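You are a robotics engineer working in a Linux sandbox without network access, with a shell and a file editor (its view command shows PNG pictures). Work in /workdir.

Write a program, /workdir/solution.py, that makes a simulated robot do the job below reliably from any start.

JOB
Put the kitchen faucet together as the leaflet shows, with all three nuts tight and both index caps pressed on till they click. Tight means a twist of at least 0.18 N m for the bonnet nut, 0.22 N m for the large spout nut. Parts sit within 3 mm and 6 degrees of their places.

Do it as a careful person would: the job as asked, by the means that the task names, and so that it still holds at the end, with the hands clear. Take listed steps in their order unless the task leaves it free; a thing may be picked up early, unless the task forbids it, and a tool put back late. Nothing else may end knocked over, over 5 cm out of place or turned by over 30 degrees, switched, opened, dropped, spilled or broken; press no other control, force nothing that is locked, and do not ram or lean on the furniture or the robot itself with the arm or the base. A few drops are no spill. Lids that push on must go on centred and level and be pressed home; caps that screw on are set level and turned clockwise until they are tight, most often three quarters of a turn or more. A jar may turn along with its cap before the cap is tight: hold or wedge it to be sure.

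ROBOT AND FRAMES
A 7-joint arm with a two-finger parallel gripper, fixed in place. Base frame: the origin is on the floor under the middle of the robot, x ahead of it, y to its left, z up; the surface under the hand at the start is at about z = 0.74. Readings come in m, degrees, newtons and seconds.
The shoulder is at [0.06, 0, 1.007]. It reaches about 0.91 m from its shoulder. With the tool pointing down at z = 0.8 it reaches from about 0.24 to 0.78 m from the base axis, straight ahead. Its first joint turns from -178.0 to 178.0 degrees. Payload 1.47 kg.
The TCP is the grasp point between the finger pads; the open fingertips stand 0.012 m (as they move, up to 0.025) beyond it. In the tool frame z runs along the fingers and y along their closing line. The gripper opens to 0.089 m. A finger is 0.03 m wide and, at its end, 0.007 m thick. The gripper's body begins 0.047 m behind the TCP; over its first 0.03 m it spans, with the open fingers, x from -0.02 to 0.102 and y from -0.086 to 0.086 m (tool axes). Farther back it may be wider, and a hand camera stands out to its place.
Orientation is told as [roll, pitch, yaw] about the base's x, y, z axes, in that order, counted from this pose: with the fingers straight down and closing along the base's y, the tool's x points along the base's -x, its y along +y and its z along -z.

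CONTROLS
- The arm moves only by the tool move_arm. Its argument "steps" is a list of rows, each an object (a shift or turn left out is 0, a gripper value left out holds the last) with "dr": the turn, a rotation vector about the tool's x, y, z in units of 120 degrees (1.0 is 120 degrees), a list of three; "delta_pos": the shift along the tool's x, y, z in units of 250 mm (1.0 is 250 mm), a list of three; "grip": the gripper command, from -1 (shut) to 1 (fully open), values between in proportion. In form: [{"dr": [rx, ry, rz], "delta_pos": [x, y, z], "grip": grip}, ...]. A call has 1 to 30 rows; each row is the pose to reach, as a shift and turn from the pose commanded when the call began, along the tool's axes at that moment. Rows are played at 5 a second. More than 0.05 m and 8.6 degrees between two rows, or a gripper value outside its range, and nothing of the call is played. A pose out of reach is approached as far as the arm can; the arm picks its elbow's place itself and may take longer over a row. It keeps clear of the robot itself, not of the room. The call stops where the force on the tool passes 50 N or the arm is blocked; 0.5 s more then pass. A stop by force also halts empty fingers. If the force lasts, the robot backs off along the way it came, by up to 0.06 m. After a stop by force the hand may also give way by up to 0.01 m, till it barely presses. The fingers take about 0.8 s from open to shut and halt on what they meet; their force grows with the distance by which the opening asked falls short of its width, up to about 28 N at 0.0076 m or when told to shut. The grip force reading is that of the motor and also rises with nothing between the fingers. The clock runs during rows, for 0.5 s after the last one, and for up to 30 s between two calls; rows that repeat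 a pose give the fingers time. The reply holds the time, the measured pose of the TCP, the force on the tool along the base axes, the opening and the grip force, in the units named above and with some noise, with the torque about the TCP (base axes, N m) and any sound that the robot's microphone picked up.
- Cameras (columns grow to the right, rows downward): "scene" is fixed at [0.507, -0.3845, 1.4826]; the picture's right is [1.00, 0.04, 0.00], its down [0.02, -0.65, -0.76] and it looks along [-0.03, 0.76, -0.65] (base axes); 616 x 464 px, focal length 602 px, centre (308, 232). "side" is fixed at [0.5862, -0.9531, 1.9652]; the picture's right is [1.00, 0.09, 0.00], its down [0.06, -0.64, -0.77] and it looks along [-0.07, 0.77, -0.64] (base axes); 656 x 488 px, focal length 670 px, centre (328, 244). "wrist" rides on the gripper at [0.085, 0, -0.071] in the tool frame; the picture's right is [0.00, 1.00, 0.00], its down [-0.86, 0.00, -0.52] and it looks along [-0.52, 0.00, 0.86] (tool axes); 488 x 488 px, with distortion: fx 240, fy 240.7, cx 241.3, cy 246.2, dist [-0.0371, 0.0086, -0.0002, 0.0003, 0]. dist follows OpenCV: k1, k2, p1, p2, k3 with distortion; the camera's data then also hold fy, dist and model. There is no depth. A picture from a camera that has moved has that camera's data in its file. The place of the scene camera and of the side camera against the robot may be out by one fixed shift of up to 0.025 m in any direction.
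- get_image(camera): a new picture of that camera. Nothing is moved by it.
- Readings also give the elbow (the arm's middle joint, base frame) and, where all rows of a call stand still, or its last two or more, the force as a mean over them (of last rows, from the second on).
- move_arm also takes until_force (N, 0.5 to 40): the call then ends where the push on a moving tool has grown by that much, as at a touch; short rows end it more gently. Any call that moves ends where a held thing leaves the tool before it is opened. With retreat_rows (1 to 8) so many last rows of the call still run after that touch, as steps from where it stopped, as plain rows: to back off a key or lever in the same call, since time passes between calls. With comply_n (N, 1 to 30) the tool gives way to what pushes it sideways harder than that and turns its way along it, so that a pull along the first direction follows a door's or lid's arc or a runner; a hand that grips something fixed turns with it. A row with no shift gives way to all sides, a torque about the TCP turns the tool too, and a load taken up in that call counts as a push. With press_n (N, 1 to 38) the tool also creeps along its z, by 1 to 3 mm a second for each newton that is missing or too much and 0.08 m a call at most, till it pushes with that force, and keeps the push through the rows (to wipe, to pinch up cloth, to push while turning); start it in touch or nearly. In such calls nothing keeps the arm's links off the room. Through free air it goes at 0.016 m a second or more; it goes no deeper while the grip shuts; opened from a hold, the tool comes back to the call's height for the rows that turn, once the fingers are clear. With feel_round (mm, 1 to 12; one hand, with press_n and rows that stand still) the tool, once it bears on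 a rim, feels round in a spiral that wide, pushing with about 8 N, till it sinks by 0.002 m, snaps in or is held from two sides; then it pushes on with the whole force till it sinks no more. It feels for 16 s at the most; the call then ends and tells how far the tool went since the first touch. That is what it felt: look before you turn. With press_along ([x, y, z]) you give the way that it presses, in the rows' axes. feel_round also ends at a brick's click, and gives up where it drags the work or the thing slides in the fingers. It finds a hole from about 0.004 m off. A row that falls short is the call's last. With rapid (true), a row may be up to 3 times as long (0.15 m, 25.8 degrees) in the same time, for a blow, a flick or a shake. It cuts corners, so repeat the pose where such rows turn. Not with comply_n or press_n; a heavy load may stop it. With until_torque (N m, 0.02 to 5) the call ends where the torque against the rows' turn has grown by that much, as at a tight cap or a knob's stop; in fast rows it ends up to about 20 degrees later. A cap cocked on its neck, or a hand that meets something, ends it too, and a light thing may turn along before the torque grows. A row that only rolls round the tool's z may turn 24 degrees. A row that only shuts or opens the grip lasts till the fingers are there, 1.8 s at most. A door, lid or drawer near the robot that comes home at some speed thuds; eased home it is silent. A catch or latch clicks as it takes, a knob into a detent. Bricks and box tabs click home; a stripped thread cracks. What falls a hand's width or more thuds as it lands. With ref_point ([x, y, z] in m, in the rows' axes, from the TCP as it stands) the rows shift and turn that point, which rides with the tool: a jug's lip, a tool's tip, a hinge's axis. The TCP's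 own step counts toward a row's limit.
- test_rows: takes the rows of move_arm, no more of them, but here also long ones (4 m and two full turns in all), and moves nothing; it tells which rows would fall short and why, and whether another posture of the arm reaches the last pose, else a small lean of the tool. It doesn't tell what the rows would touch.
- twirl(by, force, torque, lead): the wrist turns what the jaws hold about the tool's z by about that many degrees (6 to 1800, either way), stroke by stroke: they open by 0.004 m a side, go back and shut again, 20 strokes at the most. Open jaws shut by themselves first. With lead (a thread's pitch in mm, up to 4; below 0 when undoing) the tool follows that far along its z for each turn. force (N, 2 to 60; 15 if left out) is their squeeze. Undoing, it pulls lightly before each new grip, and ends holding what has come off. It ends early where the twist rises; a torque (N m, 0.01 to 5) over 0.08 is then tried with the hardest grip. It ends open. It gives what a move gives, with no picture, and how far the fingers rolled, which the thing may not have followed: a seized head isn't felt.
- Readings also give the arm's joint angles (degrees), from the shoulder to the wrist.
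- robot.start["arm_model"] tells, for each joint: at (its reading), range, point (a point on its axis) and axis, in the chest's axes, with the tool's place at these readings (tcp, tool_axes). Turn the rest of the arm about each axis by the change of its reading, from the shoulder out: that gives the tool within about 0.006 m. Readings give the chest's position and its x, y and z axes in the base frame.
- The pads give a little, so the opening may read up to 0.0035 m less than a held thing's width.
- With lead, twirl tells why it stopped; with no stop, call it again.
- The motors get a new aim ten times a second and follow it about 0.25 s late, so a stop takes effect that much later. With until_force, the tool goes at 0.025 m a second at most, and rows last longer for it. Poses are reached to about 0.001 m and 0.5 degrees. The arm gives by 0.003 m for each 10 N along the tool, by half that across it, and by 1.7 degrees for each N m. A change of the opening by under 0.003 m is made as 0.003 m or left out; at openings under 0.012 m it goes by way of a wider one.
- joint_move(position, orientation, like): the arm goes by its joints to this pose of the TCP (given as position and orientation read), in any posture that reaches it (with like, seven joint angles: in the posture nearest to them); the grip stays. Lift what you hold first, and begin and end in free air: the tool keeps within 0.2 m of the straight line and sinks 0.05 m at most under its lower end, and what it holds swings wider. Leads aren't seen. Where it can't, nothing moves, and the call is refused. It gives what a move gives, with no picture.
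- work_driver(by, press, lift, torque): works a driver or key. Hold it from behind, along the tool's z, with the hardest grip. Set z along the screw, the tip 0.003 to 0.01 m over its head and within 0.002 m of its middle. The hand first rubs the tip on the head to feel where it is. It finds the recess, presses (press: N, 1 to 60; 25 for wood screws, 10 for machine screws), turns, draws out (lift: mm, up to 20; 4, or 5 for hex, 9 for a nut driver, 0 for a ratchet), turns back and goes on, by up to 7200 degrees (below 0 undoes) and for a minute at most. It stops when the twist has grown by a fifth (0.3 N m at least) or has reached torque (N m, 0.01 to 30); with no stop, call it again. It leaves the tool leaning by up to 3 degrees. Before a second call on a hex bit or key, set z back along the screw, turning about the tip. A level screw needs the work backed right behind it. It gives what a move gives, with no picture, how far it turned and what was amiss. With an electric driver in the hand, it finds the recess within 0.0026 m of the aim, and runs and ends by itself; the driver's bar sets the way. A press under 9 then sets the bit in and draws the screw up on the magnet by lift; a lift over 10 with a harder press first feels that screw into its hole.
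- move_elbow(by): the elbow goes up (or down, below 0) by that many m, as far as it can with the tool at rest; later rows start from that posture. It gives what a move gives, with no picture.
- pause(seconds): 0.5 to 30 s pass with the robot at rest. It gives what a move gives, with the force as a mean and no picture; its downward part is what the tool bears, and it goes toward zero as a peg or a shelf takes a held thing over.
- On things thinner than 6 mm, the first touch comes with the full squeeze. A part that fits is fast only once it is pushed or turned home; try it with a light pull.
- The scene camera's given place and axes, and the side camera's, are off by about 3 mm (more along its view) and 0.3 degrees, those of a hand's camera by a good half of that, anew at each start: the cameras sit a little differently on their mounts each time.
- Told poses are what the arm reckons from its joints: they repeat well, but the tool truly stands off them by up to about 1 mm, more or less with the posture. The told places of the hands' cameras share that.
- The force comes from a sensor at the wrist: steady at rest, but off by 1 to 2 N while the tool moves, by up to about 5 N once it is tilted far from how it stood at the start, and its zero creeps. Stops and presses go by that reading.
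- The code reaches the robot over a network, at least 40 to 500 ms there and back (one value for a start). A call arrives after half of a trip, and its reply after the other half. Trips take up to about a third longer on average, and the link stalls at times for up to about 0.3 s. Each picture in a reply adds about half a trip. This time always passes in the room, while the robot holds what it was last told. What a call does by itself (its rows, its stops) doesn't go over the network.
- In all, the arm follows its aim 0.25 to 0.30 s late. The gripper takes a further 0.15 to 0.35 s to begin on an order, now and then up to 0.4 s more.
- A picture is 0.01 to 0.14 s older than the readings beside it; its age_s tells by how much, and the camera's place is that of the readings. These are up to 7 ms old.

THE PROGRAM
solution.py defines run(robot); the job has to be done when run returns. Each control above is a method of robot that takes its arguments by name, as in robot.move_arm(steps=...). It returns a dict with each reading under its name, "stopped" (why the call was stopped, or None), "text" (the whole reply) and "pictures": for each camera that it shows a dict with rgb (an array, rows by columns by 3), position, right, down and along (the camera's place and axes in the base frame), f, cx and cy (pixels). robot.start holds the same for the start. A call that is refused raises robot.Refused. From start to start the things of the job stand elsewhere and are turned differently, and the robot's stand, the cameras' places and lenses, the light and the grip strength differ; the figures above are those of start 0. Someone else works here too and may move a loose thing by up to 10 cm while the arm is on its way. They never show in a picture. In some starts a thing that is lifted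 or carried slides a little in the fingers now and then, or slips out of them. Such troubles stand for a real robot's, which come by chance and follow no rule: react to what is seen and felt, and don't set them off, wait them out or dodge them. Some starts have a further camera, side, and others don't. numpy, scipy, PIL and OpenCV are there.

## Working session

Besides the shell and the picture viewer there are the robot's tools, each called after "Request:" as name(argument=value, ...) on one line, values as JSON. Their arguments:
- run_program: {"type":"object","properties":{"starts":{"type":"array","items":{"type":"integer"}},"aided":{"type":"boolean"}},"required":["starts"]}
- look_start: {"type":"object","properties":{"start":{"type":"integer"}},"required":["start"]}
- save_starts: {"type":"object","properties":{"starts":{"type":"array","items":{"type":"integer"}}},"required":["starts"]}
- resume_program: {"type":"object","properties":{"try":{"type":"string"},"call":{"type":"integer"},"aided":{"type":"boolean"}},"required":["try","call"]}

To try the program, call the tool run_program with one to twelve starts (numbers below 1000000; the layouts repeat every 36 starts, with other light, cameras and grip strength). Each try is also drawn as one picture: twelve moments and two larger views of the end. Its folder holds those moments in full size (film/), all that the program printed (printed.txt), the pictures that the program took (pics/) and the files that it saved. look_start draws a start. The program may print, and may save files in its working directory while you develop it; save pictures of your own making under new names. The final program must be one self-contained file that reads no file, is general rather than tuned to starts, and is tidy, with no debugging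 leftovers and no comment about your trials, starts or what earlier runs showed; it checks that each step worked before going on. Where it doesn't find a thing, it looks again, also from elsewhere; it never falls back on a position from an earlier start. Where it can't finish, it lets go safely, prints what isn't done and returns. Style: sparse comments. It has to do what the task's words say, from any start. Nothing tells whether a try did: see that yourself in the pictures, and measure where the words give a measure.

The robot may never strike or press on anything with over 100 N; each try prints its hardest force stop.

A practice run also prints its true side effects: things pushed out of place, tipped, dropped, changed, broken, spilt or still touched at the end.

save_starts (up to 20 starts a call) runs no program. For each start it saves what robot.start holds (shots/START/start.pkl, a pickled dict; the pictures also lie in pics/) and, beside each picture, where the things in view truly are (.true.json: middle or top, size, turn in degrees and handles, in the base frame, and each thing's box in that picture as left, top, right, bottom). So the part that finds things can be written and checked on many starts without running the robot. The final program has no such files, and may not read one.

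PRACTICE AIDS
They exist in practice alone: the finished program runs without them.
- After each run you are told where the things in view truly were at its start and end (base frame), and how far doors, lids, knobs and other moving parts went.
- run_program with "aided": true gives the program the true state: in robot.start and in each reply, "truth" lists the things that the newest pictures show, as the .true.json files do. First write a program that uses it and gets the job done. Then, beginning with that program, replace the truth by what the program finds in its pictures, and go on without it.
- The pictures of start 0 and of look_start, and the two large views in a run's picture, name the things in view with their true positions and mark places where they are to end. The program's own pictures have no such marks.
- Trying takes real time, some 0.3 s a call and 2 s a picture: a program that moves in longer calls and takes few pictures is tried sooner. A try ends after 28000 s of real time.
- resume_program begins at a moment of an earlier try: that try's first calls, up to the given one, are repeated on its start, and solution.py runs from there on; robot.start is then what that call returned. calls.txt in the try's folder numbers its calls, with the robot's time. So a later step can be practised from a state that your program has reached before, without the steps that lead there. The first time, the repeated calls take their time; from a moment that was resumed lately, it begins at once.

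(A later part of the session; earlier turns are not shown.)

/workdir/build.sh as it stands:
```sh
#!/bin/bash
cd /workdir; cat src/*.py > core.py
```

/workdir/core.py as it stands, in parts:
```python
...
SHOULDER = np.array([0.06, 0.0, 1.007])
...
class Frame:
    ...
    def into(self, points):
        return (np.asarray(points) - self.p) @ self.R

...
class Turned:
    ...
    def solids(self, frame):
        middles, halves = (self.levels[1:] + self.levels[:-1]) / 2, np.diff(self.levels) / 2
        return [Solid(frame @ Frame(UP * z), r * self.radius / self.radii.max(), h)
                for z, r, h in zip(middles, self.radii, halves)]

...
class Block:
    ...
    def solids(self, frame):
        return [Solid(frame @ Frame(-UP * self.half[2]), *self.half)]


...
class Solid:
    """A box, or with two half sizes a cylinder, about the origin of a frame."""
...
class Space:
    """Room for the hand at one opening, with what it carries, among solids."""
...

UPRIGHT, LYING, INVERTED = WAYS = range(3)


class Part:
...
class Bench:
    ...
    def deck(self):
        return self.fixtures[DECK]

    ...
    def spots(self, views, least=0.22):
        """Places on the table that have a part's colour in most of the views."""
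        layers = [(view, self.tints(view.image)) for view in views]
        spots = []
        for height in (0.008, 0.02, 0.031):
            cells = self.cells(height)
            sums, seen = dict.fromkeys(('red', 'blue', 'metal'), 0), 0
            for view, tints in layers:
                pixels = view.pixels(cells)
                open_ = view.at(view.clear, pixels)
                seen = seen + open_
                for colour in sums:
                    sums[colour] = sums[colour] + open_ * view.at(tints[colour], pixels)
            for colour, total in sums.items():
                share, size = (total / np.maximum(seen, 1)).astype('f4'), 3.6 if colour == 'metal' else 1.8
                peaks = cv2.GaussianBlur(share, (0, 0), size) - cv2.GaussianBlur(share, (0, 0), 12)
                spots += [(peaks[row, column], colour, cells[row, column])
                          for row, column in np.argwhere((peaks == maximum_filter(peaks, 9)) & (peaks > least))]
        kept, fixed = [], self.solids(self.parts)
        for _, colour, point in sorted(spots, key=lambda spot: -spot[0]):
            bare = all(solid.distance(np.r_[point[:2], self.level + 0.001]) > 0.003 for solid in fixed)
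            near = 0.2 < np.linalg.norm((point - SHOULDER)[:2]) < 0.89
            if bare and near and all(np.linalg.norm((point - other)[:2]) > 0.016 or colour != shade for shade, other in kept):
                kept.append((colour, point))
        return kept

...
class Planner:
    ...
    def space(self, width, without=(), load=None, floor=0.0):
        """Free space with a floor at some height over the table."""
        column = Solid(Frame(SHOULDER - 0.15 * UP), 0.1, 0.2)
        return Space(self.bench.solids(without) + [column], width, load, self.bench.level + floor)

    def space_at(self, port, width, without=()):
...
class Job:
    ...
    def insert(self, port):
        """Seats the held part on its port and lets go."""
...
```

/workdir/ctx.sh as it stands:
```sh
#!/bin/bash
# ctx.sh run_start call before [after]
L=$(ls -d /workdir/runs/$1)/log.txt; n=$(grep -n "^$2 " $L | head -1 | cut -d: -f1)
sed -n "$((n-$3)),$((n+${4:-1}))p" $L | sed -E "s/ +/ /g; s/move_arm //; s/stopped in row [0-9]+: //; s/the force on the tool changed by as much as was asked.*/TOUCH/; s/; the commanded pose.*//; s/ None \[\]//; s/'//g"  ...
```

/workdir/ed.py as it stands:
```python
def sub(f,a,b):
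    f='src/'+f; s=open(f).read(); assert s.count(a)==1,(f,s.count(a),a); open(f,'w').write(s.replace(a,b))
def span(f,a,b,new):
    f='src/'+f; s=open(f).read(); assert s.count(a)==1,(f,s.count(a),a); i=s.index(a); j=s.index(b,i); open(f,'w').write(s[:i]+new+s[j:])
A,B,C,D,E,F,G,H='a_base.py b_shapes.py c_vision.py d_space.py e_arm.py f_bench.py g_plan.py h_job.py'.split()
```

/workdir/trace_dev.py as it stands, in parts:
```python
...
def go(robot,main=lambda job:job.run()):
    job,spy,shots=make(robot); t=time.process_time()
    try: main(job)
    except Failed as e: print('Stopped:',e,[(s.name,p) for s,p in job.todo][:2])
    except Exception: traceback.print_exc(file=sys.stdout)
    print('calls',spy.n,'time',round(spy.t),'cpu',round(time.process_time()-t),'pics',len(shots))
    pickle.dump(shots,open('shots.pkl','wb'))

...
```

View /workdir/tmp/a.png

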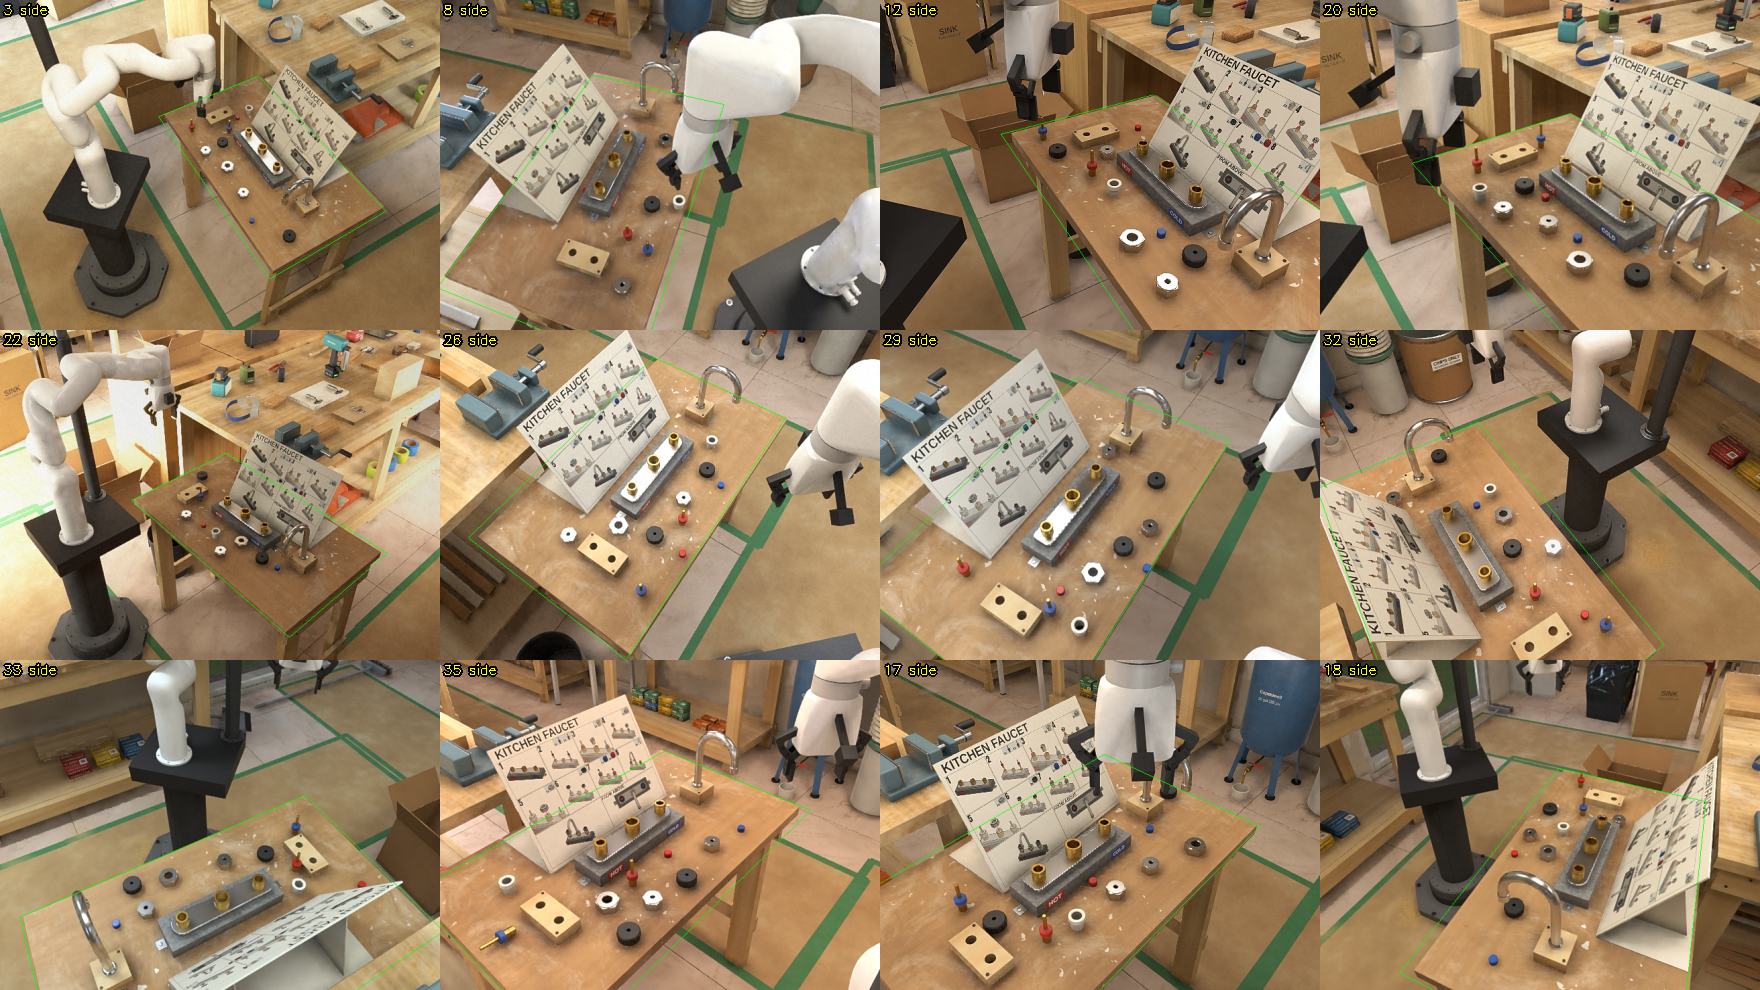

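```bash
cd /workdir && cat > /tmp/e1.py <<'E'
from ed import *
sub(F,"""            near = 0.2 < np.linalg.norm((point - SHOULDER)[:2]) < 0.89
""","""            near = np.linalg.norm((point - SHOULDER)[:2]) < 0.89 and (np.abs(self.deck.into(point)[:2]) < TABLE).all()
""")
sub(F,"""UPRIGHT, LYING, INVERTED = WAYS = range(3)
""","""UPRIGHT, LYING, INVERTED = WAYS = range(3)
TABLE = 0.44, 0.25
""")
sub(G,"""        return Space(self.bench.solids(without) + [column], width, load, self.bench.level + floor)
""","""        workbench = Solid(self.bench.deck @ Frame([0, TABLE[1] + 0.24, 0]), 1.0, 0.2, 0.26)
        return Space(self.bench.solids(without) + [column, workbench], width, load, self.bench.level + floor)
""")
E
python3 /tmp/e1.py 2>&1 || (cd /workdir && PYTHONPATH=/workdir python3 /tmp/e1.py); ./build.sh; grep -n "TABLE" core.py; python3 t8.py "[0,9,22,24,2]"; cat > solution.py <<'E'
import sys; sys.path.insert(0,'/workdir')
import trace_dev
def run(robot):
    trace_dev.go(robot)
E
```

```text
748:TABLE = 0.44, 0.25
911:            near = np.linalg.norm((point - SHOULDER)[:2]) < 0.89 and (np.abs(self.deck.into(point)[:2]) < TABLE).all()
1120:        workbench = Solid(self.bench.deck @ Frame([0, TABLE[1] + 0.24, 0]), 1.0, 0.2, 0.26)
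0 -4/10 -4/10(8) -1/0 -22/0 -29/0 -39/0 0/0 -3/0 -2/0 4/0 sp -70/59 6s
9 0/0 2/0 0/0 -13/0 -12/0 -99/0(7) 2/0 -35/45 1/0 -3/0 sp -70/59 5s
22 -84/15 -2/10^8 2/0 8/0 25/10^8 53/0 3/0 -67/10^8 -3/0 24/30^8 sp -80/59 25s
24 3/0 8/0 -2/0 -13/0 46/0 -56/0 -2/0 -4/0 -26/0 7/0 sp -80/59 5s
2 -9/20 3/0 55/0 -2/0 -7/20 43/0 -18/0 -1/0 -2/0 0/0 sp -70/59 5s
```

Request:
run_program(starts=[202,203,204,205,206,207,208,209,210,211,212,213], aided=true)

```text
start 202: the program ran to its end; ended at 1210 s after 735 calls; force stops 0; side effects: none; picture: runs/028_start202/film.png
truly, at the start (base frame, m): hot cartridge middle [0.233, 0.675, 0.777], turned 117.0 degrees; faucet knob middle [0.097, 0.591, 0.752], turned 71.0 degrees; cold cartridge middle [0.217, 0.485, 0.777], turned 115.0 degrees; faucet knob middle [0.624, 0.434, 0.752], turned -65.0 degrees; spout bushing middle [0.421, 0.391, 0.756], turned 8.0 degrees; gooseneck spout middle [0.73, 0.474, 0.852], turned 0.0 degrees; bonnet nut middle [0.262, 0.374, 0.752], turned -80.0 degrees; hot index cap middle [0.346, 0.393, 0.747], turned 18.0 degrees; bonnet nut middle [0.501, 0.344, 0.752], turned 94.0 degrees; cold index cap middle [0.686, 0.447, 0.747], turned 1.0 degrees; large spout nut middle [0.514, 0.436, 0.751], turned -93.0 degrees
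truly, at the end (base frame, m): hot cartridge middle [0.349, 0.515, 0.831], turned -158.0 degrees; faucet knob middle [0.349, 0.515, 0.845], turned 35.0 degrees; cold cartridge middle [0.552, 0.515, 0.831], turned 90.0 degrees; faucet knob middle [0.551, 0.515, 0.845], turned -120.0 degrees; spout bushing middle [0.45, 0.515, 0.812], turned 16.0 degrees; gooseneck spout middle [0.448, 0.456, 0.904], turned -1.0 degrees; bonnet nut middle [0.348, 0.515, 0.821], turned -101.0 degrees; hot index cap middle [0.349, 0.515, 0.865], turned 28.0 degrees; bonnet nut middle [0.552, 0.515, 0.821], turned 67.0 degrees; cold index cap middle [0.552, 0.515, 0.865], turned -13.0 degrees; large spout nut middle [0.45, 0.515, 0.82], turned -143.0 degrees
truly, parts that move: vise jaw slides from 0 (shut) to 33 (open) mm: 0 at the start, 0 to 0 on the way, 0 at the end; vise crank turns from 0 (shut) to 1980 (open) degrees: 0 at the start, 0 to 0 on the way, 0 at the end
height -0.7 -> 0.8180
calls 735 time 1210 cpu 51 pics 61

start 203: the program ran to its end; ended at 1604 s after 912 calls; force stops 0; side effects: none; picture: runs/028_start203/film.png
truly, at the start (base frame, m): hot cartridge middle [0.423, 0.445, 0.777], turned -78.0 degrees; faucet knob middle [0.271, 0.533, 0.752], turned 63.0 degrees; cold cartridge middle [0.517, 0.656, 0.777], turned -113.0 degrees; faucet knob middle [0.568, 0.273, 0.752], turned -141.0 degrees; spout bushing middle [0.547, 0.351, 0.756], turned -58.0 degrees; gooseneck spout middle [0.78, 0.172, 0.852], turned -45.0 degrees; bonnet nut middle [0.402, 0.507, 0.752], turned 42.0 degrees; hot index cap middle [0.67, 0.131, 0.747], turned 2.0 degrees; bonnet nut middle [0.688, 0.21, 0.752], turned -121.0 degrees; cold index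 cap middle [0.508, 0.29, 0.747], turned -113.0 degrees; large spout nut middle [0.375, 0.391, 0.751], turned 41.0 degrees
truly, at the end (base frame, m): hot cartridge middle [0.54, 0.472, 0.831], turned -90.0 degrees; faucet knob middle [0.683, 0.328, 0.845], turned 44.0 degrees; cold cartridge middle [0.684, 0.328, 0.831], turned -143.0 degrees; faucet knob middle [0.54, 0.471, 0.845], turned -101.0 degrees; spout bushing middle [0.611, 0.399, 0.812], turned -58.0 degrees; gooseneck spout middle [0.569, 0.358, 0.904], turned -45.0 degrees; bonnet nut middle [0.54, 0.471, 0.821], turned -58.0 degrees; hot index cap middle [0.54, 0.472, 0.865], turned 45.0 degrees; bonnet nut middle [0.684, 0.328, 0.821], turned 161.0 degrees; cold index cap middle [0.684, 0.328, 0.865], turned -120.0 degrees; large spout nut middle [0.612, 0.399, 0.82], turned 5.0 degrees
truly, parts that move: vise jaw slides from 0 (shut) to 33 (open) mm: 0 at the start, 0 to 0 on the way, 0 at the end
height 0.1 -> 0.8183
Trouble: the knob slipped out of the fingers [#648 insert].
Trouble: the hot cap slipped out of the fingers [#737 insert].
Trouble: the spout did not go into its place [#846 sink].
SLID spout #851 [-19.6  -0.   -3.4] 9.0
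SLID spout #896 [-6.2  0.  -1.4] 3.0
calls 912 time 1604 cpu 49 pics 106

start 204: the program ran to its end; ended at 1254 s after 727 calls; force stops 0; side effects: none; picture: runs/028_start204/film.png
truly, at the start (base frame, m): hot cartridge middle [0.338, 0.519, 0.777], turned -89.0 degrees; faucet knob middle [0.254, 0.304, 0.752], turned 19.0 degrees; cold cartridge middle [0.44, 0.582, 0.777], turned 158.0 degrees; faucet knob middle [0.507, 0.078, 0.752], turned 43.0 degrees; spout bushing middle [0.394, 0.172, 0.756], turned -147.0 degrees; gooseneck spout middle [0.674, 0.066, 0.852], turned -45.0 degrees; bonnet nut middle [0.463, 0.155, 0.752], turned 38.0 degrees; hot index cap middle [0.418, 0.218, 0.747], turned 117.0 degrees; bonnet nut middle [0.576, 0.109, 0.752], turned 88.0 degrees; cold index cap middle [0.579, -0.02, 0.747], turned 130.0 degrees; large spout nut middle [0.204, 0.428, 0.751], turned -135.0 degrees
truly, at the end (base frame, m): hot cartridge middle [0.434, 0.365, 0.831], turned -112.0 degrees; faucet knob middle [0.434, 0.365, 0.845], turned 7.0 degrees; cold cartridge middle [0.578, 0.222, 0.831], turned 103.0 degrees; faucet knob middle [0.577, 0.221, 0.845], turned 61.0 degrees; spout bushing middle [0.505, 0.293, 0.812], turned -139.0 degrees; gooseneck spout middle [0.464, 0.252, 0.904], turned -46.0 degrees; bonnet nut middle [0.434, 0.365, 0.821], turned 60.0 degrees; hot index cap middle [0.434, 0.365, 0.865], turned 147.0 degrees; bonnet nut middle [0.577, 0.221, 0.821], turned 40.0 degrees; cold index cap middle [0.578, 0.222, 0.865], turned 148.0 degrees; large spout nut middle [0.506, 0.293, 0.82], turned -118.0 degrees; faucet leaflet middle [0.646, 0.381, 0.873], turned -44.0 degrees
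truly, parts that move: vise jaw slides from 0 (shut) to 33 (open) mm: 0 at the start, 0 to 0 on the way, 0 at the end; vise crank turns from 0 (shut) to 1980 (open) degrees: 0 at the start, 0 to 0 on the way, 0 at the end
height 0.2 -> 0.8182
Trouble: the bonnet nut is not under the fingers [#278 still_there].
calls 727 time 1254 cpu 29 pics 69

start 205: the program ran to its end; ended at 1452 s after 751 calls; force stops 0; side effects: none; picture: runs/028_start205/film.png
truly, at the start (base frame, m): hot cartridge middle [0.341, 0.359, 0.777], turned 116.0 degrees; faucet knob middle [0.313, 0.264, 0.752], turned -76.0 degrees; cold cartridge middle [0.323, 0.498, 0.777], turned 31.0 degrees; faucet knob middle [0.601, -0.041, 0.752], turned -30.0 degrees; spout bushing middle [0.53, 0.139, 0.756], turned 44.0 degrees; gooseneck spout middle [0.71, 0.031, 0.852], turned -45.0 degrees; bonnet nut middle [0.398, 0.245, 0.752], turned -49.0 degrees; hot index cap middle [0.499, 0.09, 0.747], turned -17.0 degrees; bonnet nut middle [0.657, 0.07, 0.752], turned -12.0 degrees; cold index cap middle [0.574, 0.101, 0.747], turned 58.0 degrees; large spout nut middle [0.467, 0.17, 0.751], turned 62.0 degrees
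truly, at the end (base frame, m): hot cartridge middle [0.469, 0.33, 0.831], turned 98.0 degrees; faucet knob middle [0.469, 0.33, 0.845], turned -82.0 degrees; cold cartridge middle [0.613, 0.186, 0.831], turned -17.0 degrees; faucet knob middle [0.612, 0.186, 0.845], turned -7.0 degrees; spout bushing middle [0.541, 0.258, 0.812], turned 63.0 degrees; gooseneck spout middle [0.5, 0.216, 0.904], turned -44.0 degrees; bonnet nut middle [0.469, 0.33, 0.821], turned -5.0 degrees; hot index cap middle [0.469, 0.33, 0.865], turned 6.0 degrees; bonnet nut middle [0.613, 0.186, 0.821], turned 6.0 degrees; cold index cap middle [0.613, 0.186, 0.865], turned 62.0 degrees; large spout nut middle [0.541, 0.258, 0.82], turned 57.0 degrees
truly, parts that move: vise jaw slides from 0 (shut) to 33 (open) mm: 0 at the start, 0 to 0 on the way, 0 at the end; vise crank turns from 0 (shut) to 1980 (open) degrees: 0 at the start, 0 to 0 on the way, 0 at the end
height 0.9 -> 0.8187
SLID spout #714 [-19.2  -0.    0.9] 6.0
calls 751 time 1452 cpu 34 pics 68

start 206: the program ran to its end; ended at 1251 s after 716 calls; force stops 0; side effects: none; picture: runs/028_start206/film.png
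truly, at the start (base frame, m): hot cartridge middle [0.514, 0.21, 0.777], turned 64.0 degrees; faucet knob middle [0.487, 0.291, 0.752], turned -137.0 degrees; cold cartridge middle [0.346, 0.349, 0.777], turned 6.0 degrees; faucet knob middle [0.664, 0.102, 0.752], turned -126.0 degrees; spout bushing middle [0.756, 0.065, 0.756], turned -116.0 degrees; gooseneck spout middle [0.851, 0.031, 0.852], turned -45.0 degrees; bonnet nut middle [0.528, 0.515, 0.752], turned 180.0 degrees; hot index cap middle [0.426, 0.228, 0.747], turned 2.0 degrees; bonnet nut middle [0.58, 0.192, 0.752], turned -81.0 degrees; cold index cap middle [0.609, 0.074, 0.747], turned 80.0 degrees; large spout nut middle [0.531, 0.382, 0.751], turned -130.0 degrees
truly, at the end (base frame, m): hot cartridge middle [0.611, 0.33, 0.831], turned 67.0 degrees; faucet knob middle [0.61, 0.33, 0.845], turned -140.0 degrees; cold cartridge middle [0.755, 0.186, 0.831], turned -36.0 degrees; faucet knob middle [0.754, 0.186, 0.845], turned -116.0 degrees; spout bushing middle [0.682, 0.258, 0.812], turned -112.0 degrees; gooseneck spout middle [0.64, 0.217, 0.904], turned -45.0 degrees; bonnet nut middle [0.754, 0.186, 0.821], turned 154.0 degrees; hot index cap middle [0.611, 0.33, 0.865], turned -2.0 degrees; bonnet nut middle [0.611, 0.33, 0.821], turned -72.0 degrees; cold index cap middle [0.755, 0.186, 0.865], turned 91.0 degrees; large spout nut middle [0.682, 0.258, 0.82], turned 112.0 degrees
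truly, parts that move: vise jaw slides from 0 (shut) to 33 (open) mm: 0 at the start, 0 to 0 on the way, 0 at the end; vise crank turns from 0 (shut) to 1980 (open) degrees: 0 at the start, 0 to 0 on the way, 0 at the end
height -1.0 -> 0.8180
SLID spout #691 [-20.3   0.7   1.2] 6.0
calls 716 time 1250 cpu 26 pics 59

start 207: the program ran to its end; ended at 1494 s after 859 calls; force stops 0; side effects: none; picture: runs/028_start207/film.png
truly, at the start (base frame, m): hot cartridge middle [0.457, 0.404, 0.777], turned -78.0 degrees; faucet knob middle [0.291, 0.675, 0.752], turned -83.0 degrees; cold cartridge middle [0.412, 0.484, 0.777], turned -47.0 degrees; faucet knob middle [0.731, 0.295, 0.752], turned -110.0 degrees; spout bushing middle [0.553, 0.362, 0.756], turned -51.0 degrees; gooseneck spout middle [0.745, 0.207, 0.852], turned -45.0 degrees; bonnet nut middle [0.314, 0.48, 0.752], turned -61.0 degrees; hot index cap middle [0.407, 0.428, 0.747], turned -167.0 degrees; bonnet nut middle [0.494, 0.321, 0.752], turned 173.0 degrees; cold index cap middle [0.585, 0.19, 0.747], turned 39.0 degrees; large spout nut middle [0.55, 0.276, 0.751], turned -138.0 degrees
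truly, at the end (base frame, m): hot cartridge middle [0.505, 0.507, 0.831], turned -76.0 degrees; faucet knob middle [0.504, 0.507, 0.845], turned -106.0 degrees; cold cartridge middle [0.648, 0.363, 0.831], turned -72.0 degrees; faucet knob middle [0.648, 0.363, 0.845], turned -66.0 degrees; spout bushing middle [0.576, 0.435, 0.812], turned -71.0 degrees; gooseneck spout middle [0.535, 0.393, 0.904], turned -45.0 degrees; bonnet nut middle [0.648, 0.363, 0.821], turned -131.0 degrees; hot index cap middle [0.505, 0.507, 0.865], turned -172.0 degrees; bonnet nut middle [0.505, 0.507, 0.821], turned -115.0 degrees; cold index cap middle [0.648, 0.363, 0.865], turned 57.0 degrees; large spout nut middle [0.576, 0.435, 0.82], turned -110.0 degrees
truly, parts that move: vise jaw slides from 0 (shut) to 33 (open) mm: 0 at the start, 0 to 0 on the way, 0 at the end
height -0.9 -> 0.8180
Trouble: the bushing did not go into its place [#149 sink].
Trouble: the hot cap is not under the fingers [#738 still_there].
calls 859 time 1494 cpu 56 pics 81

start 208: the program ran to its end; ended at 1251 s after 783 calls; force stops 0; side effects: none; picture: runs/028_start208/film.png
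truly, at the start (base frame, m): hot cartridge middle [0.534, 0.159, 0.777], turned -147.0 degrees; faucet knob middle [0.559, 0.091, 0.752], turned 142.0 degrees; cold cartridge middle [0.5, 0.22, 0.777], turned 92.0 degrees; faucet knob middle [0.671, 0.046, 0.752], turned 160.0 degrees; spout bushing middle [0.441, 0.403, 0.756], turned -174.0 degrees; gooseneck spout middle [0.816, 0.066, 0.852], turned -45.0 degrees; bonnet nut middle [0.388, 0.3, 0.752], turned 68.0 degrees; hot index cap middle [0.288, 0.398, 0.747], turned -43.0 degrees; bonnet nut middle [0.76, 0.091, 0.752], turned 61.0 degrees; cold index cap middle [0.478, 0.324, 0.747], turned 131.0 degrees; large spout nut middle [0.621, 0.137, 0.751], turned 105.0 degrees; faucet leaflet middle [0.778, 0.405, 0.873], turned -42.0 degrees
truly, at the end (base frame, m): hot cartridge middle [0.575, 0.366, 0.831], turned -130.0 degrees; faucet knob middle [0.575, 0.365, 0.845], turned 167.0 degrees; cold cartridge middle [0.719, 0.221, 0.831], turned 84.0 degrees; faucet knob middle [0.719, 0.222, 0.845], turned 164.0 degrees; spout bushing middle [0.647, 0.293, 0.812], turned 52.0 degrees; gooseneck spout middle [0.605, 0.252, 0.904], turned -45.0 degrees; bonnet nut middle [0.575, 0.365, 0.821], turned 53.0 degrees; hot index cap middle [0.575, 0.366, 0.865], turned -72.0 degrees; bonnet nut middle [0.719, 0.222, 0.821], turned 117.0 degrees; cold index cap middle [0.719, 0.221, 0.865], turned 94.0 degrees; large spout nut middle [0.647, 0.293, 0.82], turned 116.0 degrees
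truly, parts that move: vise jaw slides from 0 (shut) to 33 (open) mm: 0 at the start, 0 to 0 on the way, 0 at the end; vise crank turns from 0 (shut) to 1980 (open) degrees: 0 at the start, 0 to 0 on the way, 0 at the end
height -0.2 -> 0.8188
Trouble: the bushing slid off its place [#146 sink].
SLID spout #749 [-2.6  0.1  1.5] 0.0
calls 783 time 1251 cpu 33 pics 74

start 209: the program ran to its end; ended at 1642 s after 815 calls; force stops 0; side effects: none; picture: runs/028_start209/film.png
truly, at the start (base frame, m): hot cartridge middle [0.5, 0.527, 0.777], turned 140.0 degrees; faucet knob middle [0.487, 0.161, 0.752], turned 66.0 degrees; cold cartridge middle [0.369, 0.35, 0.777], turned -4.0 degrees; faucet knob middle [0.659, 0.028, 0.752], turned 118.0 degrees; spout bushing middle [0.321, 0.297, 0.756], turned -85.0 degrees; gooseneck spout middle [0.78, 0.031, 0.852], turned -45.0 degrees; bonnet nut middle [0.523, 0.086, 0.752], turned 122.0 degrees; hot index cap middle [0.412, 0.323, 0.747], turned -21.0 degrees; bonnet nut middle [0.784, 0.128, 0.752], turned -104.0 degrees; cold index cap middle [0.424, 0.121, 0.747], turned 71.0 degrees; large spout nut middle [0.435, 0.245, 0.751], turned 44.0 degrees; faucet leaflet middle [0.741, 0.391, 0.873], turned -45.0 degrees
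truly, at the end (base frame, m): hot cartridge middle [0.54, 0.33, 0.831], turned 134.0 degrees; faucet knob middle [0.539, 0.33, 0.845], turned 74.0 degrees; cold cartridge middle [0.684, 0.187, 0.831], turned -38.0 degrees; faucet knob middle [0.683, 0.186, 0.845], turned 119.0 degrees; spout bushing middle [0.611, 0.258, 0.812], turned -112.0 degrees; gooseneck spout middle [0.57, 0.216, 0.904], turned -45.0 degrees; bonnet nut middle [0.54, 0.33, 0.821], turned 170.0 degrees; hot index cap middle [0.54, 0.33, 0.865], turned -31.0 degrees; bonnet nut middle [0.684, 0.186, 0.821], turned -87.0 degrees; cold index cap middle [0.684, 0.187, 0.865], turned 72.0 degrees; large spout nut middle [0.612, 0.258, 0.82], turned 54.0 degrees
truly, parts that move: vise jaw slides from 0 (shut) to 33 (open) mm: 0 at the start, 0 to 0 on the way, 0 at the end
height 1.0 -> 0.8183
Trouble: the bonnet nut slipped out of the fingers [#163 pick].
calls 815 time 1641 cpu 81 pics 95

start 210: the program ran to its end; ended at 1437 s after 721 calls; force stops 0; side effects: none; picture: runs/028_start210/film.png
truly, at the start (base frame, m): hot cartridge middle [0.238, 0.409, 0.777], turned -3.0 degrees; faucet knob middle [0.383, 0.319, 0.752], turned 97.0 degrees; cold cartridge middle [0.482, 0.263, 0.777], turned -160.0 degrees; faucet knob middle [0.573, 0.171, 0.752], turned -132.0 degrees; spout bushing middle [0.591, 0.089, 0.756], turned -92.0 degrees; gooseneck spout middle [0.71, 0.102, 0.852], turned -45.0 degrees; bonnet nut middle [0.448, 0.17, 0.752], turned 160.0 degrees; hot index cap middle [0.523, 0.234, 0.747], turned 111.0 degrees; bonnet nut middle [0.309, 0.261, 0.752], turned 74.0 degrees; cold index cap middle [0.469, 0.317, 0.747], turned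 -176.0 degrees; large spout nut middle [0.505, 0.115, 0.751], turned -76.0 degrees; faucet leaflet middle [0.622, 0.485, 0.873], turned -43.0 degrees
truly, at the end (base frame, m): hot cartridge middle [0.469, 0.401, 0.831], turned -25.0 degrees; faucet knob middle [0.469, 0.401, 0.845], turned 125.0 degrees; cold cartridge middle [0.613, 0.257, 0.831], turned -172.0 degrees; faucet knob middle [0.612, 0.257, 0.845], turned -132.0 degrees; spout bushing middle [0.541, 0.329, 0.812], turned -81.0 degrees; gooseneck spout middle [0.5, 0.287, 0.904], turned -44.0 degrees; bonnet nut middle [0.613, 0.257, 0.821], turned 161.0 degrees; hot index cap middle [0.469, 0.401, 0.865], turned 111.0 degrees; bonnet nut middle [0.469, 0.401, 0.821], turned 60.0 degrees; cold index cap middle [0.613, 0.257, 0.865], turned 167.0 degrees; large spout nut middle [0.541, 0.329, 0.82], turned -56.0 degrees
truly, parts that move: vise jaw slides from 0 (shut) to 33 (open) mm: 0 at the start, 0 to 0 on the way, 0 at the end; vise crank turns from 0 (shut) to 1980 (open) degrees: 0 at the start, 0 to 0 on the way, 0 at the end
height -0.5 -> 0.8181
calls 721 time 1437 cpu 55 pics 63

start 211: the program ran to its end; ended at 1237 s after 746 calls; force stops 0; side effects: none; picture: runs/028_start211/film.png
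truly, at the start (base frame, m): hot cartridge middle [0.462, 0.285, 0.777], turned 11.0 degrees; faucet knob middle [0.314, 0.537, 0.752], turned 95.0 degrees; cold cartridge middle [0.376, 0.472, 0.777], turned 72.0 degrees; faucet knob middle [0.728, 0.053, 0.752], turned 76.0 degrees; spout bushing middle [0.465, 0.44, 0.756], turned -93.0 degrees; gooseneck spout middle [0.816, 0.137, 0.852], turned -45.0 degrees; bonnet nut middle [0.409, 0.389, 0.752], turned -157.0 degrees; hot index cap middle [0.491, 0.505, 0.747], turned -22.0 degrees; bonnet nut middle [0.653, 0.176, 0.752], turned 121.0 degrees; cold index cap middle [0.768, 0.149, 0.747], turned -129.0 degrees; large spout nut middle [0.521, 0.341, 0.751], turned -156.0 degrees
truly, at the end (base frame, m): hot cartridge middle [0.575, 0.436, 0.831], turned 10.0 degrees; faucet knob middle [0.575, 0.436, 0.845], turned 111.0 degrees; cold cartridge middle [0.719, 0.292, 0.831], turned 38.0 degrees; faucet knob middle [0.719, 0.292, 0.845], turned 95.0 degrees; spout bushing middle [0.647, 0.363, 0.812], turned -113.0 degrees; gooseneck spout middle [0.606, 0.323, 0.904], turned -46.0 degrees; bonnet nut middle [0.575, 0.436, 0.821], turned -180.0 degrees; hot index cap middle [0.575, 0.436, 0.865], turned -88.0 degrees; bonnet nut middle [0.719, 0.292, 0.821], turned 104.0 degrees; cold index cap middle [0.719, 0.292, 0.865], turned -71.0 degrees; large spout nut middle [0.647, 0.364, 0.82], turned -119.0 degrees
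truly, parts that move: vise jaw slides from 0 (shut) to 33 (open) mm: 0 at the start, 0 to 0 on the way, 0 at the end
height -0.2 -> 0.8187
calls 746 time 1238 cpu 35 pics 65

start 212: the program ran to its end; ended at 1192 s after 717 calls; force stops 0; side effects: none; picture: runs/028_start212/film.png
truly, at the start (base frame, m): hot cartridge middle [0.536, 0.437, 0.777], turned 65.0 degrees; faucet knob middle [0.517, 0.301, 0.752], turned 23.0 degrees; cold cartridge middle [0.448, 0.583, 0.777], turned 129.0 degrees; faucet knob middle [0.542, -0.104, 0.752], turned -112.0 degrees; spout bushing middle [0.476, 0.11, 0.756], turned 84.0 degrees; gooseneck spout middle [0.574, -0.03, 0.852], turned -90.0 degrees; bonnet nut middle [0.431, 0.356, 0.752], turned -76.0 degrees; hot index cap middle [0.466, 0.535, 0.747], turned -92.0 degrees; bonnet nut middle [0.715, -0.018, 0.752], turned 113.0 degrees; cold index cap middle [0.529, 0.125, 0.747], turned 151.0 degrees; large spout nut middle [0.485, 0.199, 0.751], turned 153.0 degrees; faucet leaflet middle [0.788, 0.247, 0.873], turned -88.0 degrees
truly, at the end (base frame, m): hot cartridge middle [0.615, 0.352, 0.831], turned 56.0 degrees; faucet knob middle [0.615, 0.352, 0.845], turned 57.0 degrees; cold cartridge middle [0.615, 0.148, 0.831], turned 91.0 degrees; faucet knob middle [0.615, 0.148, 0.845], turned -57.0 degrees; spout bushing middle [0.615, 0.251, 0.812], turned 90.0 degrees; gooseneck spout middle [0.556, 0.251, 0.904], turned -91.0 degrees; bonnet nut middle [0.615, 0.352, 0.821], turned -168.0 degrees; hot index cap middle [0.615, 0.352, 0.865], turned -110.0 degrees; bonnet nut middle [0.615, 0.148, 0.821], turned 93.0 degrees; cold index cap middle [0.615, 0.148, 0.865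], turned -174.0 degrees; large spout nut middle [0.615, 0.25, 0.82], turned 173.0 degrees
truly, parts that move: vise jaw slides from 0 (shut) to 33 (open) mm: 0 at the start, 0 to 0 on the way, 0 at the end; vise crank turns from 0 (shut) to 1980 (open) degrees: 0 at the start, 0 to 0 on the way, 0 at the end
height 0.1 -> 0.8184
calls 717 time 1192 cpu 60 pics 67

start 213: the program ran to its end; ended at 1477 s after 864 calls; force stops 0; side effects: none; picture: runs/028_start213/film.png
truly, at the start (base frame, m): hot cartridge middle [0.435, 0.483, 0.777], turned 54.0 degrees; faucet knob middle [0.413, 0.397, 0.752], turned -55.0 degrees; cold cartridge middle [0.307, 0.463, 0.777], turned 45.0 degrees; faucet knob middle [0.603, 0.088, 0.752], turned 104.0 degrees; spout bushing middle [0.497, 0.497, 0.756], turned -86.0 degrees; gooseneck spout middle [0.78, 0.101, 0.852], turned -45.0 degrees; bonnet nut middle [0.468, 0.295, 0.752], turned -99.0 degrees; hot index cap middle [0.44, 0.654, 0.747], turned -19.0 degrees; bonnet nut middle [0.658, 0.15, 0.752], turned -30.0 degrees; cold index cap middle [0.71, 0.094, 0.747], turned 165.0 degrees; large spout nut middle [0.554, 0.169, 0.751], turned 27.0 degrees
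truly, at the end (base frame, m): hot cartridge middle [0.54, 0.4, 0.831], turned 122.0 degrees; faucet knob middle [0.54, 0.4, 0.845], turned -60.0 degrees; cold cartridge middle [0.683, 0.257, 0.831], turned 5.0 degrees; faucet knob middle [0.683, 0.257, 0.845], turned 92.0 degrees; spout bushing middle [0.612, 0.329, 0.812], turned -118.0 degrees; gooseneck spout middle [0.571, 0.287, 0.904], turned -45.0 degrees; bonnet nut middle [0.54, 0.401, 0.821], turned -122.0 degrees; hot index cap middle [0.54, 0.4, 0.865], turned -35.0 degrees; bonnet nut middle [0.684, 0.257, 0.821], turned -84.0 degrees; cold index cap middle [0.683, 0.257, 0.865], turned 152.0 degrees; large spout nut middle [0.612, 0.329, 0.82], turned 58.0 degrees
truly, parts that move: vise jaw slides from 0 (shut) to 33 (open) mm: 0 at the start, 0 to 0 on the way, 0 at the end
height 0.3 -> 0.8186
Trouble: the hot cartridge slipped out of the fingers [#54 pick].
Trouble: the bonnet nut slipped out of the fingers [#349 insert].
Trouble: the knob is not under the fingers [#738 still_there].
calls 864 time 1477 cpu 53 pics 108
```

```bash
cd /workdir && ./ctx.sh 028_start207 149 62 3 | cut -c1-170
```

```text
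92 get_image {camera: wrist}
93 2 {} t170.7 [0.552 0.3623 0.8679] [ 0.2 0. -135.2] F [-0.3 0. 0.2] T [ 0. -0.03 0. ] w 0.0577
94 5 {until_force: 6} t174.0 [0.552 0.3622 0.806 ] [ -0.2 0.3 -134.7] F [-0.1 0.3 0.5] T [-0.05 -0.01 -0.01] w 0.0577
 > still_there bushing #94 t174
95 get_image {camera: wrist}
96 2 {until_force: 5} t175.7 [0.5519 0.3617 0.7882] [ -0.2 -0.3 -135.2] F [-0.1 0.4 0.2] T [-0.07 -0.01 0.01] w 0.0577
97 2 {} t176.7 [0.5525 0.3621 0.7892] [ 0.2 0. -135.2] F [-0.3 0. 0.2] T [-0.02 -0.04 0.01] w 0.0577
 > still_there bushing #97 t177
98 get_image {camera: wrist}
 take bushing 0 tilt 0 [0.0335 0.0335]
99 1 {} t178.8 [0.5525 0.362 0.789 ] [ 0.2 0. -135.2] F [-0.3 0.1 0.2] T [-0.02 -0.04 0. ] w 0.0337
100 5 {} t180.4 [0.5521 0.3622 0.8682] [ -0.2 -0.1 -134.6] F [-0.2 0.3 0.1] T [-0.04 -0.03 0. ] w 0.0337
 > insert middle #100 t180
101 3 {} t181.7 [0.5633 0.4075 0.8844] [ 0.3 0.2 -137. ] F [-0.3 0.4 0. ] T [-0.06 -0.04 -0.01] w 0.0337
102 2 {} t182.8 [0.5761 0.436 0.8826] [ -0.1 -0.2 -139.8] F [-0.1 0.5 0.3] T [-0.06 -0.02 0. ] w 0.0337
103 get_image {camera: wrist}
 > sink #103 t183
104 2 {until_force: 6} t184.2 [0.5767 0.4362 0.8715] [ 0.2 0.1 -139.7] F [-0.4 0.3 0.3] T [-0.04 -0.06 -0.01] w 0.0337
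105 3 {until_force: 2.5} t185.4 [0.5765 0.4361 0.8668] [ 0.2 0.1 -139.8] F [-0.5 0.1 0.6] T [-0.06 -0.07 0. ] w 0.0337 TOUCH
106 2 {until_force: 6} t186.4 [0.5786 0.4352 0.871 ] [ -0.5 -0.1 -139.8] F [-0.2 0.4 0.3] T [-0.06 -0.02 0. ] w 0.0337
107 3 {until_force: 2.5} t187.6 [0.5785 0.4352 0.8667] [ -0.3 0. -139.7] F [-0.6 -0.1 1.3] T [-0.05 -0.06 -0.01] w 0.0337 TOUCH
108 2 {until_force: 6} t188.6 [0.5763 0.4372 0.8712] [ 0.4 0. -139.7] F [-0.3 0.2 0.2] T [-0.03 -0.05 -0.01] w 0.0337
109 3 {until_force: 2.5} t189.8 [0.5766 0.4371 0.867 ] [ 0.4 0. -139.7] F [-0.2 0. 0.8] T [-0.03 -0.03 0.01] w 0.0337 TOUCH
110 2 {until_force: 6} t190.8 [0.5766 0.4371 0.8709] [ -0.3 0. -139.7] F [-0.2 0. 0.2] T [-0.02 -0.02 0. ] w 0.0337
111 3 {until_force: 2.5} t192.0 [0.5767 0.4364 0.8666] [ -0.3 -0.1 -139.7] F [-0.4 -0.1 0.8] T [-0.03 -0.04 0. ] w 0.0337 TOUCH
112 2 {until_force: 6} t193.0 [0.575 0.4362 0.8705] [ 0. 0.3 -140.2] F [-0.2 0. 0. ] T [-0.01 -0.03 0. ] w 0.0337
113 3 {until_force: 2.5} t194.2 [0.5755 0.4362 0.8663] [ 0. 0.5 -140.2] F [-0.2 -0.1 0.8] T [-0.03 -0.02 0. ] w 0.0337 TOUCH
114 2 {until_force: 6} t195.2 [0.5759 0.434 0.8708] [ 0. -0.2 -139.7] F [-0.3 0.2 0. ] T [-0.03 -0.04 -0.01] w 0.0337
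115 3 {until_force: 2.5} t196.4 [0.5757 0.4341 0.8661] [ 0. -0.3 -139.7] F [-0.2 0.3 0.5] T [-0.03 0.01 0. ] w 0.0337 TOUCH
116 2 {until_force: 6} t197.5 [0.5778 0.4344 0.8711] [ 0. -0.3 -139.7] F [-0.2 0.1 0.1] T [-0.02 -0.03 0. ] w 0.0337
117 3 {until_force: 2.5} t198.6 [0.5779 0.4345 0.8665] [ 0. -0.3 -139.7] F [-0.4 0. 0.9] T [-0.01 -0.02 0.01] w 0.0337 TOUCH
118 2 {until_force: 6} t199.7 [0.5785 0.4355 0.8709] [ 0. 0.4 -139.7] F [-0.1 0.1 0.1] T [-0.03 -0.01 -0.01] w 0.0337
119 3 {until_force: 2.5} t200.9 [0.5788 0.4359 0.8664] [ 0. 0.4 -139.7] F [-0.2 0.2 0.6] T [-0.04 -0.04 0.01] w 0.0337 TOUCH
120 2 {until_force: 6} t201.9 [0.5776 0.4373 0.8709] [ 0.1 -0.3 -139.7] F [-0.3 0. 0. ] T [ 0. -0.04 0. ] w 0.0337
121 3 {until_force: 2.5} t203.1 [0.5776 0.4373 0.8666] [ 0.1 -0.3 -139.7] F [-0.2 0.2 0.6] T [-0.03 -0.02 0. ] w 0.0337 TOUCH
122 2 {until_force: 6} t204.1 [0.5775 0.4377 0.8711] [ 0. 0.3 -139.7] F [ 0. 0. -0.2] T [0. 0. 0.] w 0.0337
123 3 {until_force: 2.5} t205.3 [0.5776 0.4375 0.8662] [ 0. 0.3 -139.7] F [-0.3 0.1 0.9] T [-0.03 -0.01 -0.01] w 0.0337 TOUCH
124 2 {until_force: 6} t206.3 [0.5758 0.4384 0.8709] [ -0.3 -0.1 -140.2] F [-0.3 0.1 -0.1] T [-0.02 -0.03 -0.01] w 0.0337
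125 3 {until_force: 2.5} t207.5 [0.5762 0.4374 0.8661] [ -0.4 0. -140.2] F [-0.3 0. 0.4] T [-0.03 -0.04 0. ] w 0.0337 TOUCH
126 2 {until_force: 6} t208.6 [0.5745 0.4367 0.8712] [ 0. -0.3 -139.7] F [-0.2 0. 0.1] T [-0.01 -0.01 0. ] w 0.0337
127 3 {until_force: 2.5} t209.8 [0.5744 0.4368 0.8661] [ 0. -0.2 -139.7] F [-0.3 -0.1 0.8] T [-0.03 -0.03 0. ] w 0.0337 TOUCH
128 2 {until_force: 6} t210.9 [0.5743 0.4346 0.8707] [ 0.4 0.2 -139.7] F [-0.1 0.1 -0.1] T [-0.02 -0.01 0. ] w 0.0337
129 3 {until_force: 2.5} t212.1 [0.5746 0.4352 0.8661] [ 0.4 0.2 -139.7] F [-0.4 -0.2 0.8] T [-0.01 -0.04 0. ] w 0.0337 TOUCH
130 2 {until_force: 6} t213.2 [0.5749 0.4335 0.8709] [ 0.1 -0.2 -139.7] F [-0.1 0. -0.1] T [ 0. -0.02 0.01] w 0.0337
131 3 {until_force: 2.5} t214.4 [0.5747 0.4339 0.8657] [ 0.1 -0.2 -139.7] F [-0.3 0.2 0.9] T [ 0. -0.01 0. ] w 0.0337 TOUCH
132 2 {until_force: 6} t215.4 [0.5775 0.4327 0.8712] [ -0.3 0.1 -139.7] F [-0.2 0.2 0. ] T [-0.04 -0.02 0. ] w 0.0337
133 3 {until_force: 2.5} t216.7 [0.5779 0.4332 0.8661] [ -0.3 0.1 -139.7] F [-0.6 0.1 0.8] T [-0.03 -0.06 -0.01] w 0.0337 TOUCH
134 2 {until_force: 6} t217.9 [0.5777 0.4342 0.8705] [ 0.1 -0.2 -140.2] F [-0.4 0.2 0. ] T [-0.04 -0.06 -0.01] w 0.0337
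135 3 {until_force: 2.5} t219.1 [0.5781 0.4348 0.866 ] [ 0.1 -0.2 -140. ] F [-0.4 0.1 0.9] T [-0.04 -0.03 0. ] w 0.0337 TOUCH
136 2 {until_force: 6} t220.2 [0.577 0.4356 0.871 ] [ -0.3 0.2 -139.5] F [-0.1 0.2 0.1] T [-0.03 0. 0. ] w 0.0337
137 3 {until_force: 2.5} t221.4 [0.5769 0.4355 0.8649] [ -0.3 0.1 -139.5] F [-0.1 0. 0.5] T [-0.04 -0.03 -0.02] w 0.0337 TOUCH
138 10 {press_n: 16, feel_round: 3} t238.6 [0.5775 0.4355 0.8632] [ 0.1 0.9 -138.3] F [2.5 2.9 6.9] T [-0.01 -0.11 -0.03] w 0.0326
139 20 {press_n: 16, comply_n: 1.5} t243.2 [0.5806 0.4391 0.8601] [ 0.6 -0.9 -138.3] F [ 2.9 2.8 14.7] T [-0.06 0.04 -0.01] w 0.0326
140 10 {press_n: 16, feel_round: 3} t251.8 [0.5803 0.4377 0.859 ] [ -0.1 2.1 -140. ] F [-0.8 -0.3 1.3] T [ 0. -0.09 -0.04] w 0.0326 it sank and bears again, or is held fr
141 20 {press_n: 16, comply_n: 1.5} t256.4 [0.5801 0.4375 0.8588] [ -0.1 2.7 -140.2] F [-1.1 -0.2 15.6] T [ 0.07 -0.11 -0.14] w 0.0326
142 6 {comply_n: 1.5} t258.3 [0.581 0.4381 0.859 ] [ -0.1 1.3 -140. ] F [-4.4 -3.4 4.9] T [-0.17 0.11 -0.02] w 0.0326
143 2 {until_force: 6} t259.6 [0.5784 0.436 0.8688] [ 0. 0.7 -140. ] F [ 0. -0.1 0.1] T [0. 0.01 0. ] w 0.0326
144 3 {until_force: 2.5} t260.9 [0.578 0.4359 0.8619] [ -0.3 0.3 -139.5] F [ 0.2 -0.1 0.6] T [-0.02 -0.04 -0.01] w 0.0326 TOUCH
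145 10 {press_n: 16, feel_round: 5} t277.4 [0.5809 0.4371 0.8584] [ -1.4 2.6 -140.5] F [ 0.5 -0.1 0.5] T [ 0. -0.07 -0.05] w 0.0326 it sank and bears again, or is held fr
146 20 {press_n: 16, comply_n: 1.5} t282.0 [0.5811 0.437 0.8582] [ -1.7 2.7 -140.9] F [-0.6 -0.3 15.2] T [ 0.08 -0.08 -0.14] w 0.0326
147 10 {press_n: 16, feel_round: 5} t296.6 [0.5805 0.4372 0.8576] [ -1.3 0.5 -138.2] F [-0.2 -1.3 0.6] T [ 0.07 -0.13 0. ] w 0.0326 it sank and bears again, or is held fr
148 20 {press_n: 16, comply_n: 1.5} t301.2 [0.5801 0.4362 0.8572] [ -1.5 1.5 -138.5] F [-1.5 -1.1 16.5] T [ 0.08 -0.07 -0.13] w 0.0326
149 6 {comply_n: 1.5} t303.1 [0.5806 0.4367 0.8574] [ -1.5 0.1 -138.4] F [-6.2 -4.7 4.3] T [-0.14 0.13 -0.03] w 0.0326
 ! sink the bushing did not go into its place
 > recover #149 t303
 > free_hand #149 t303
```

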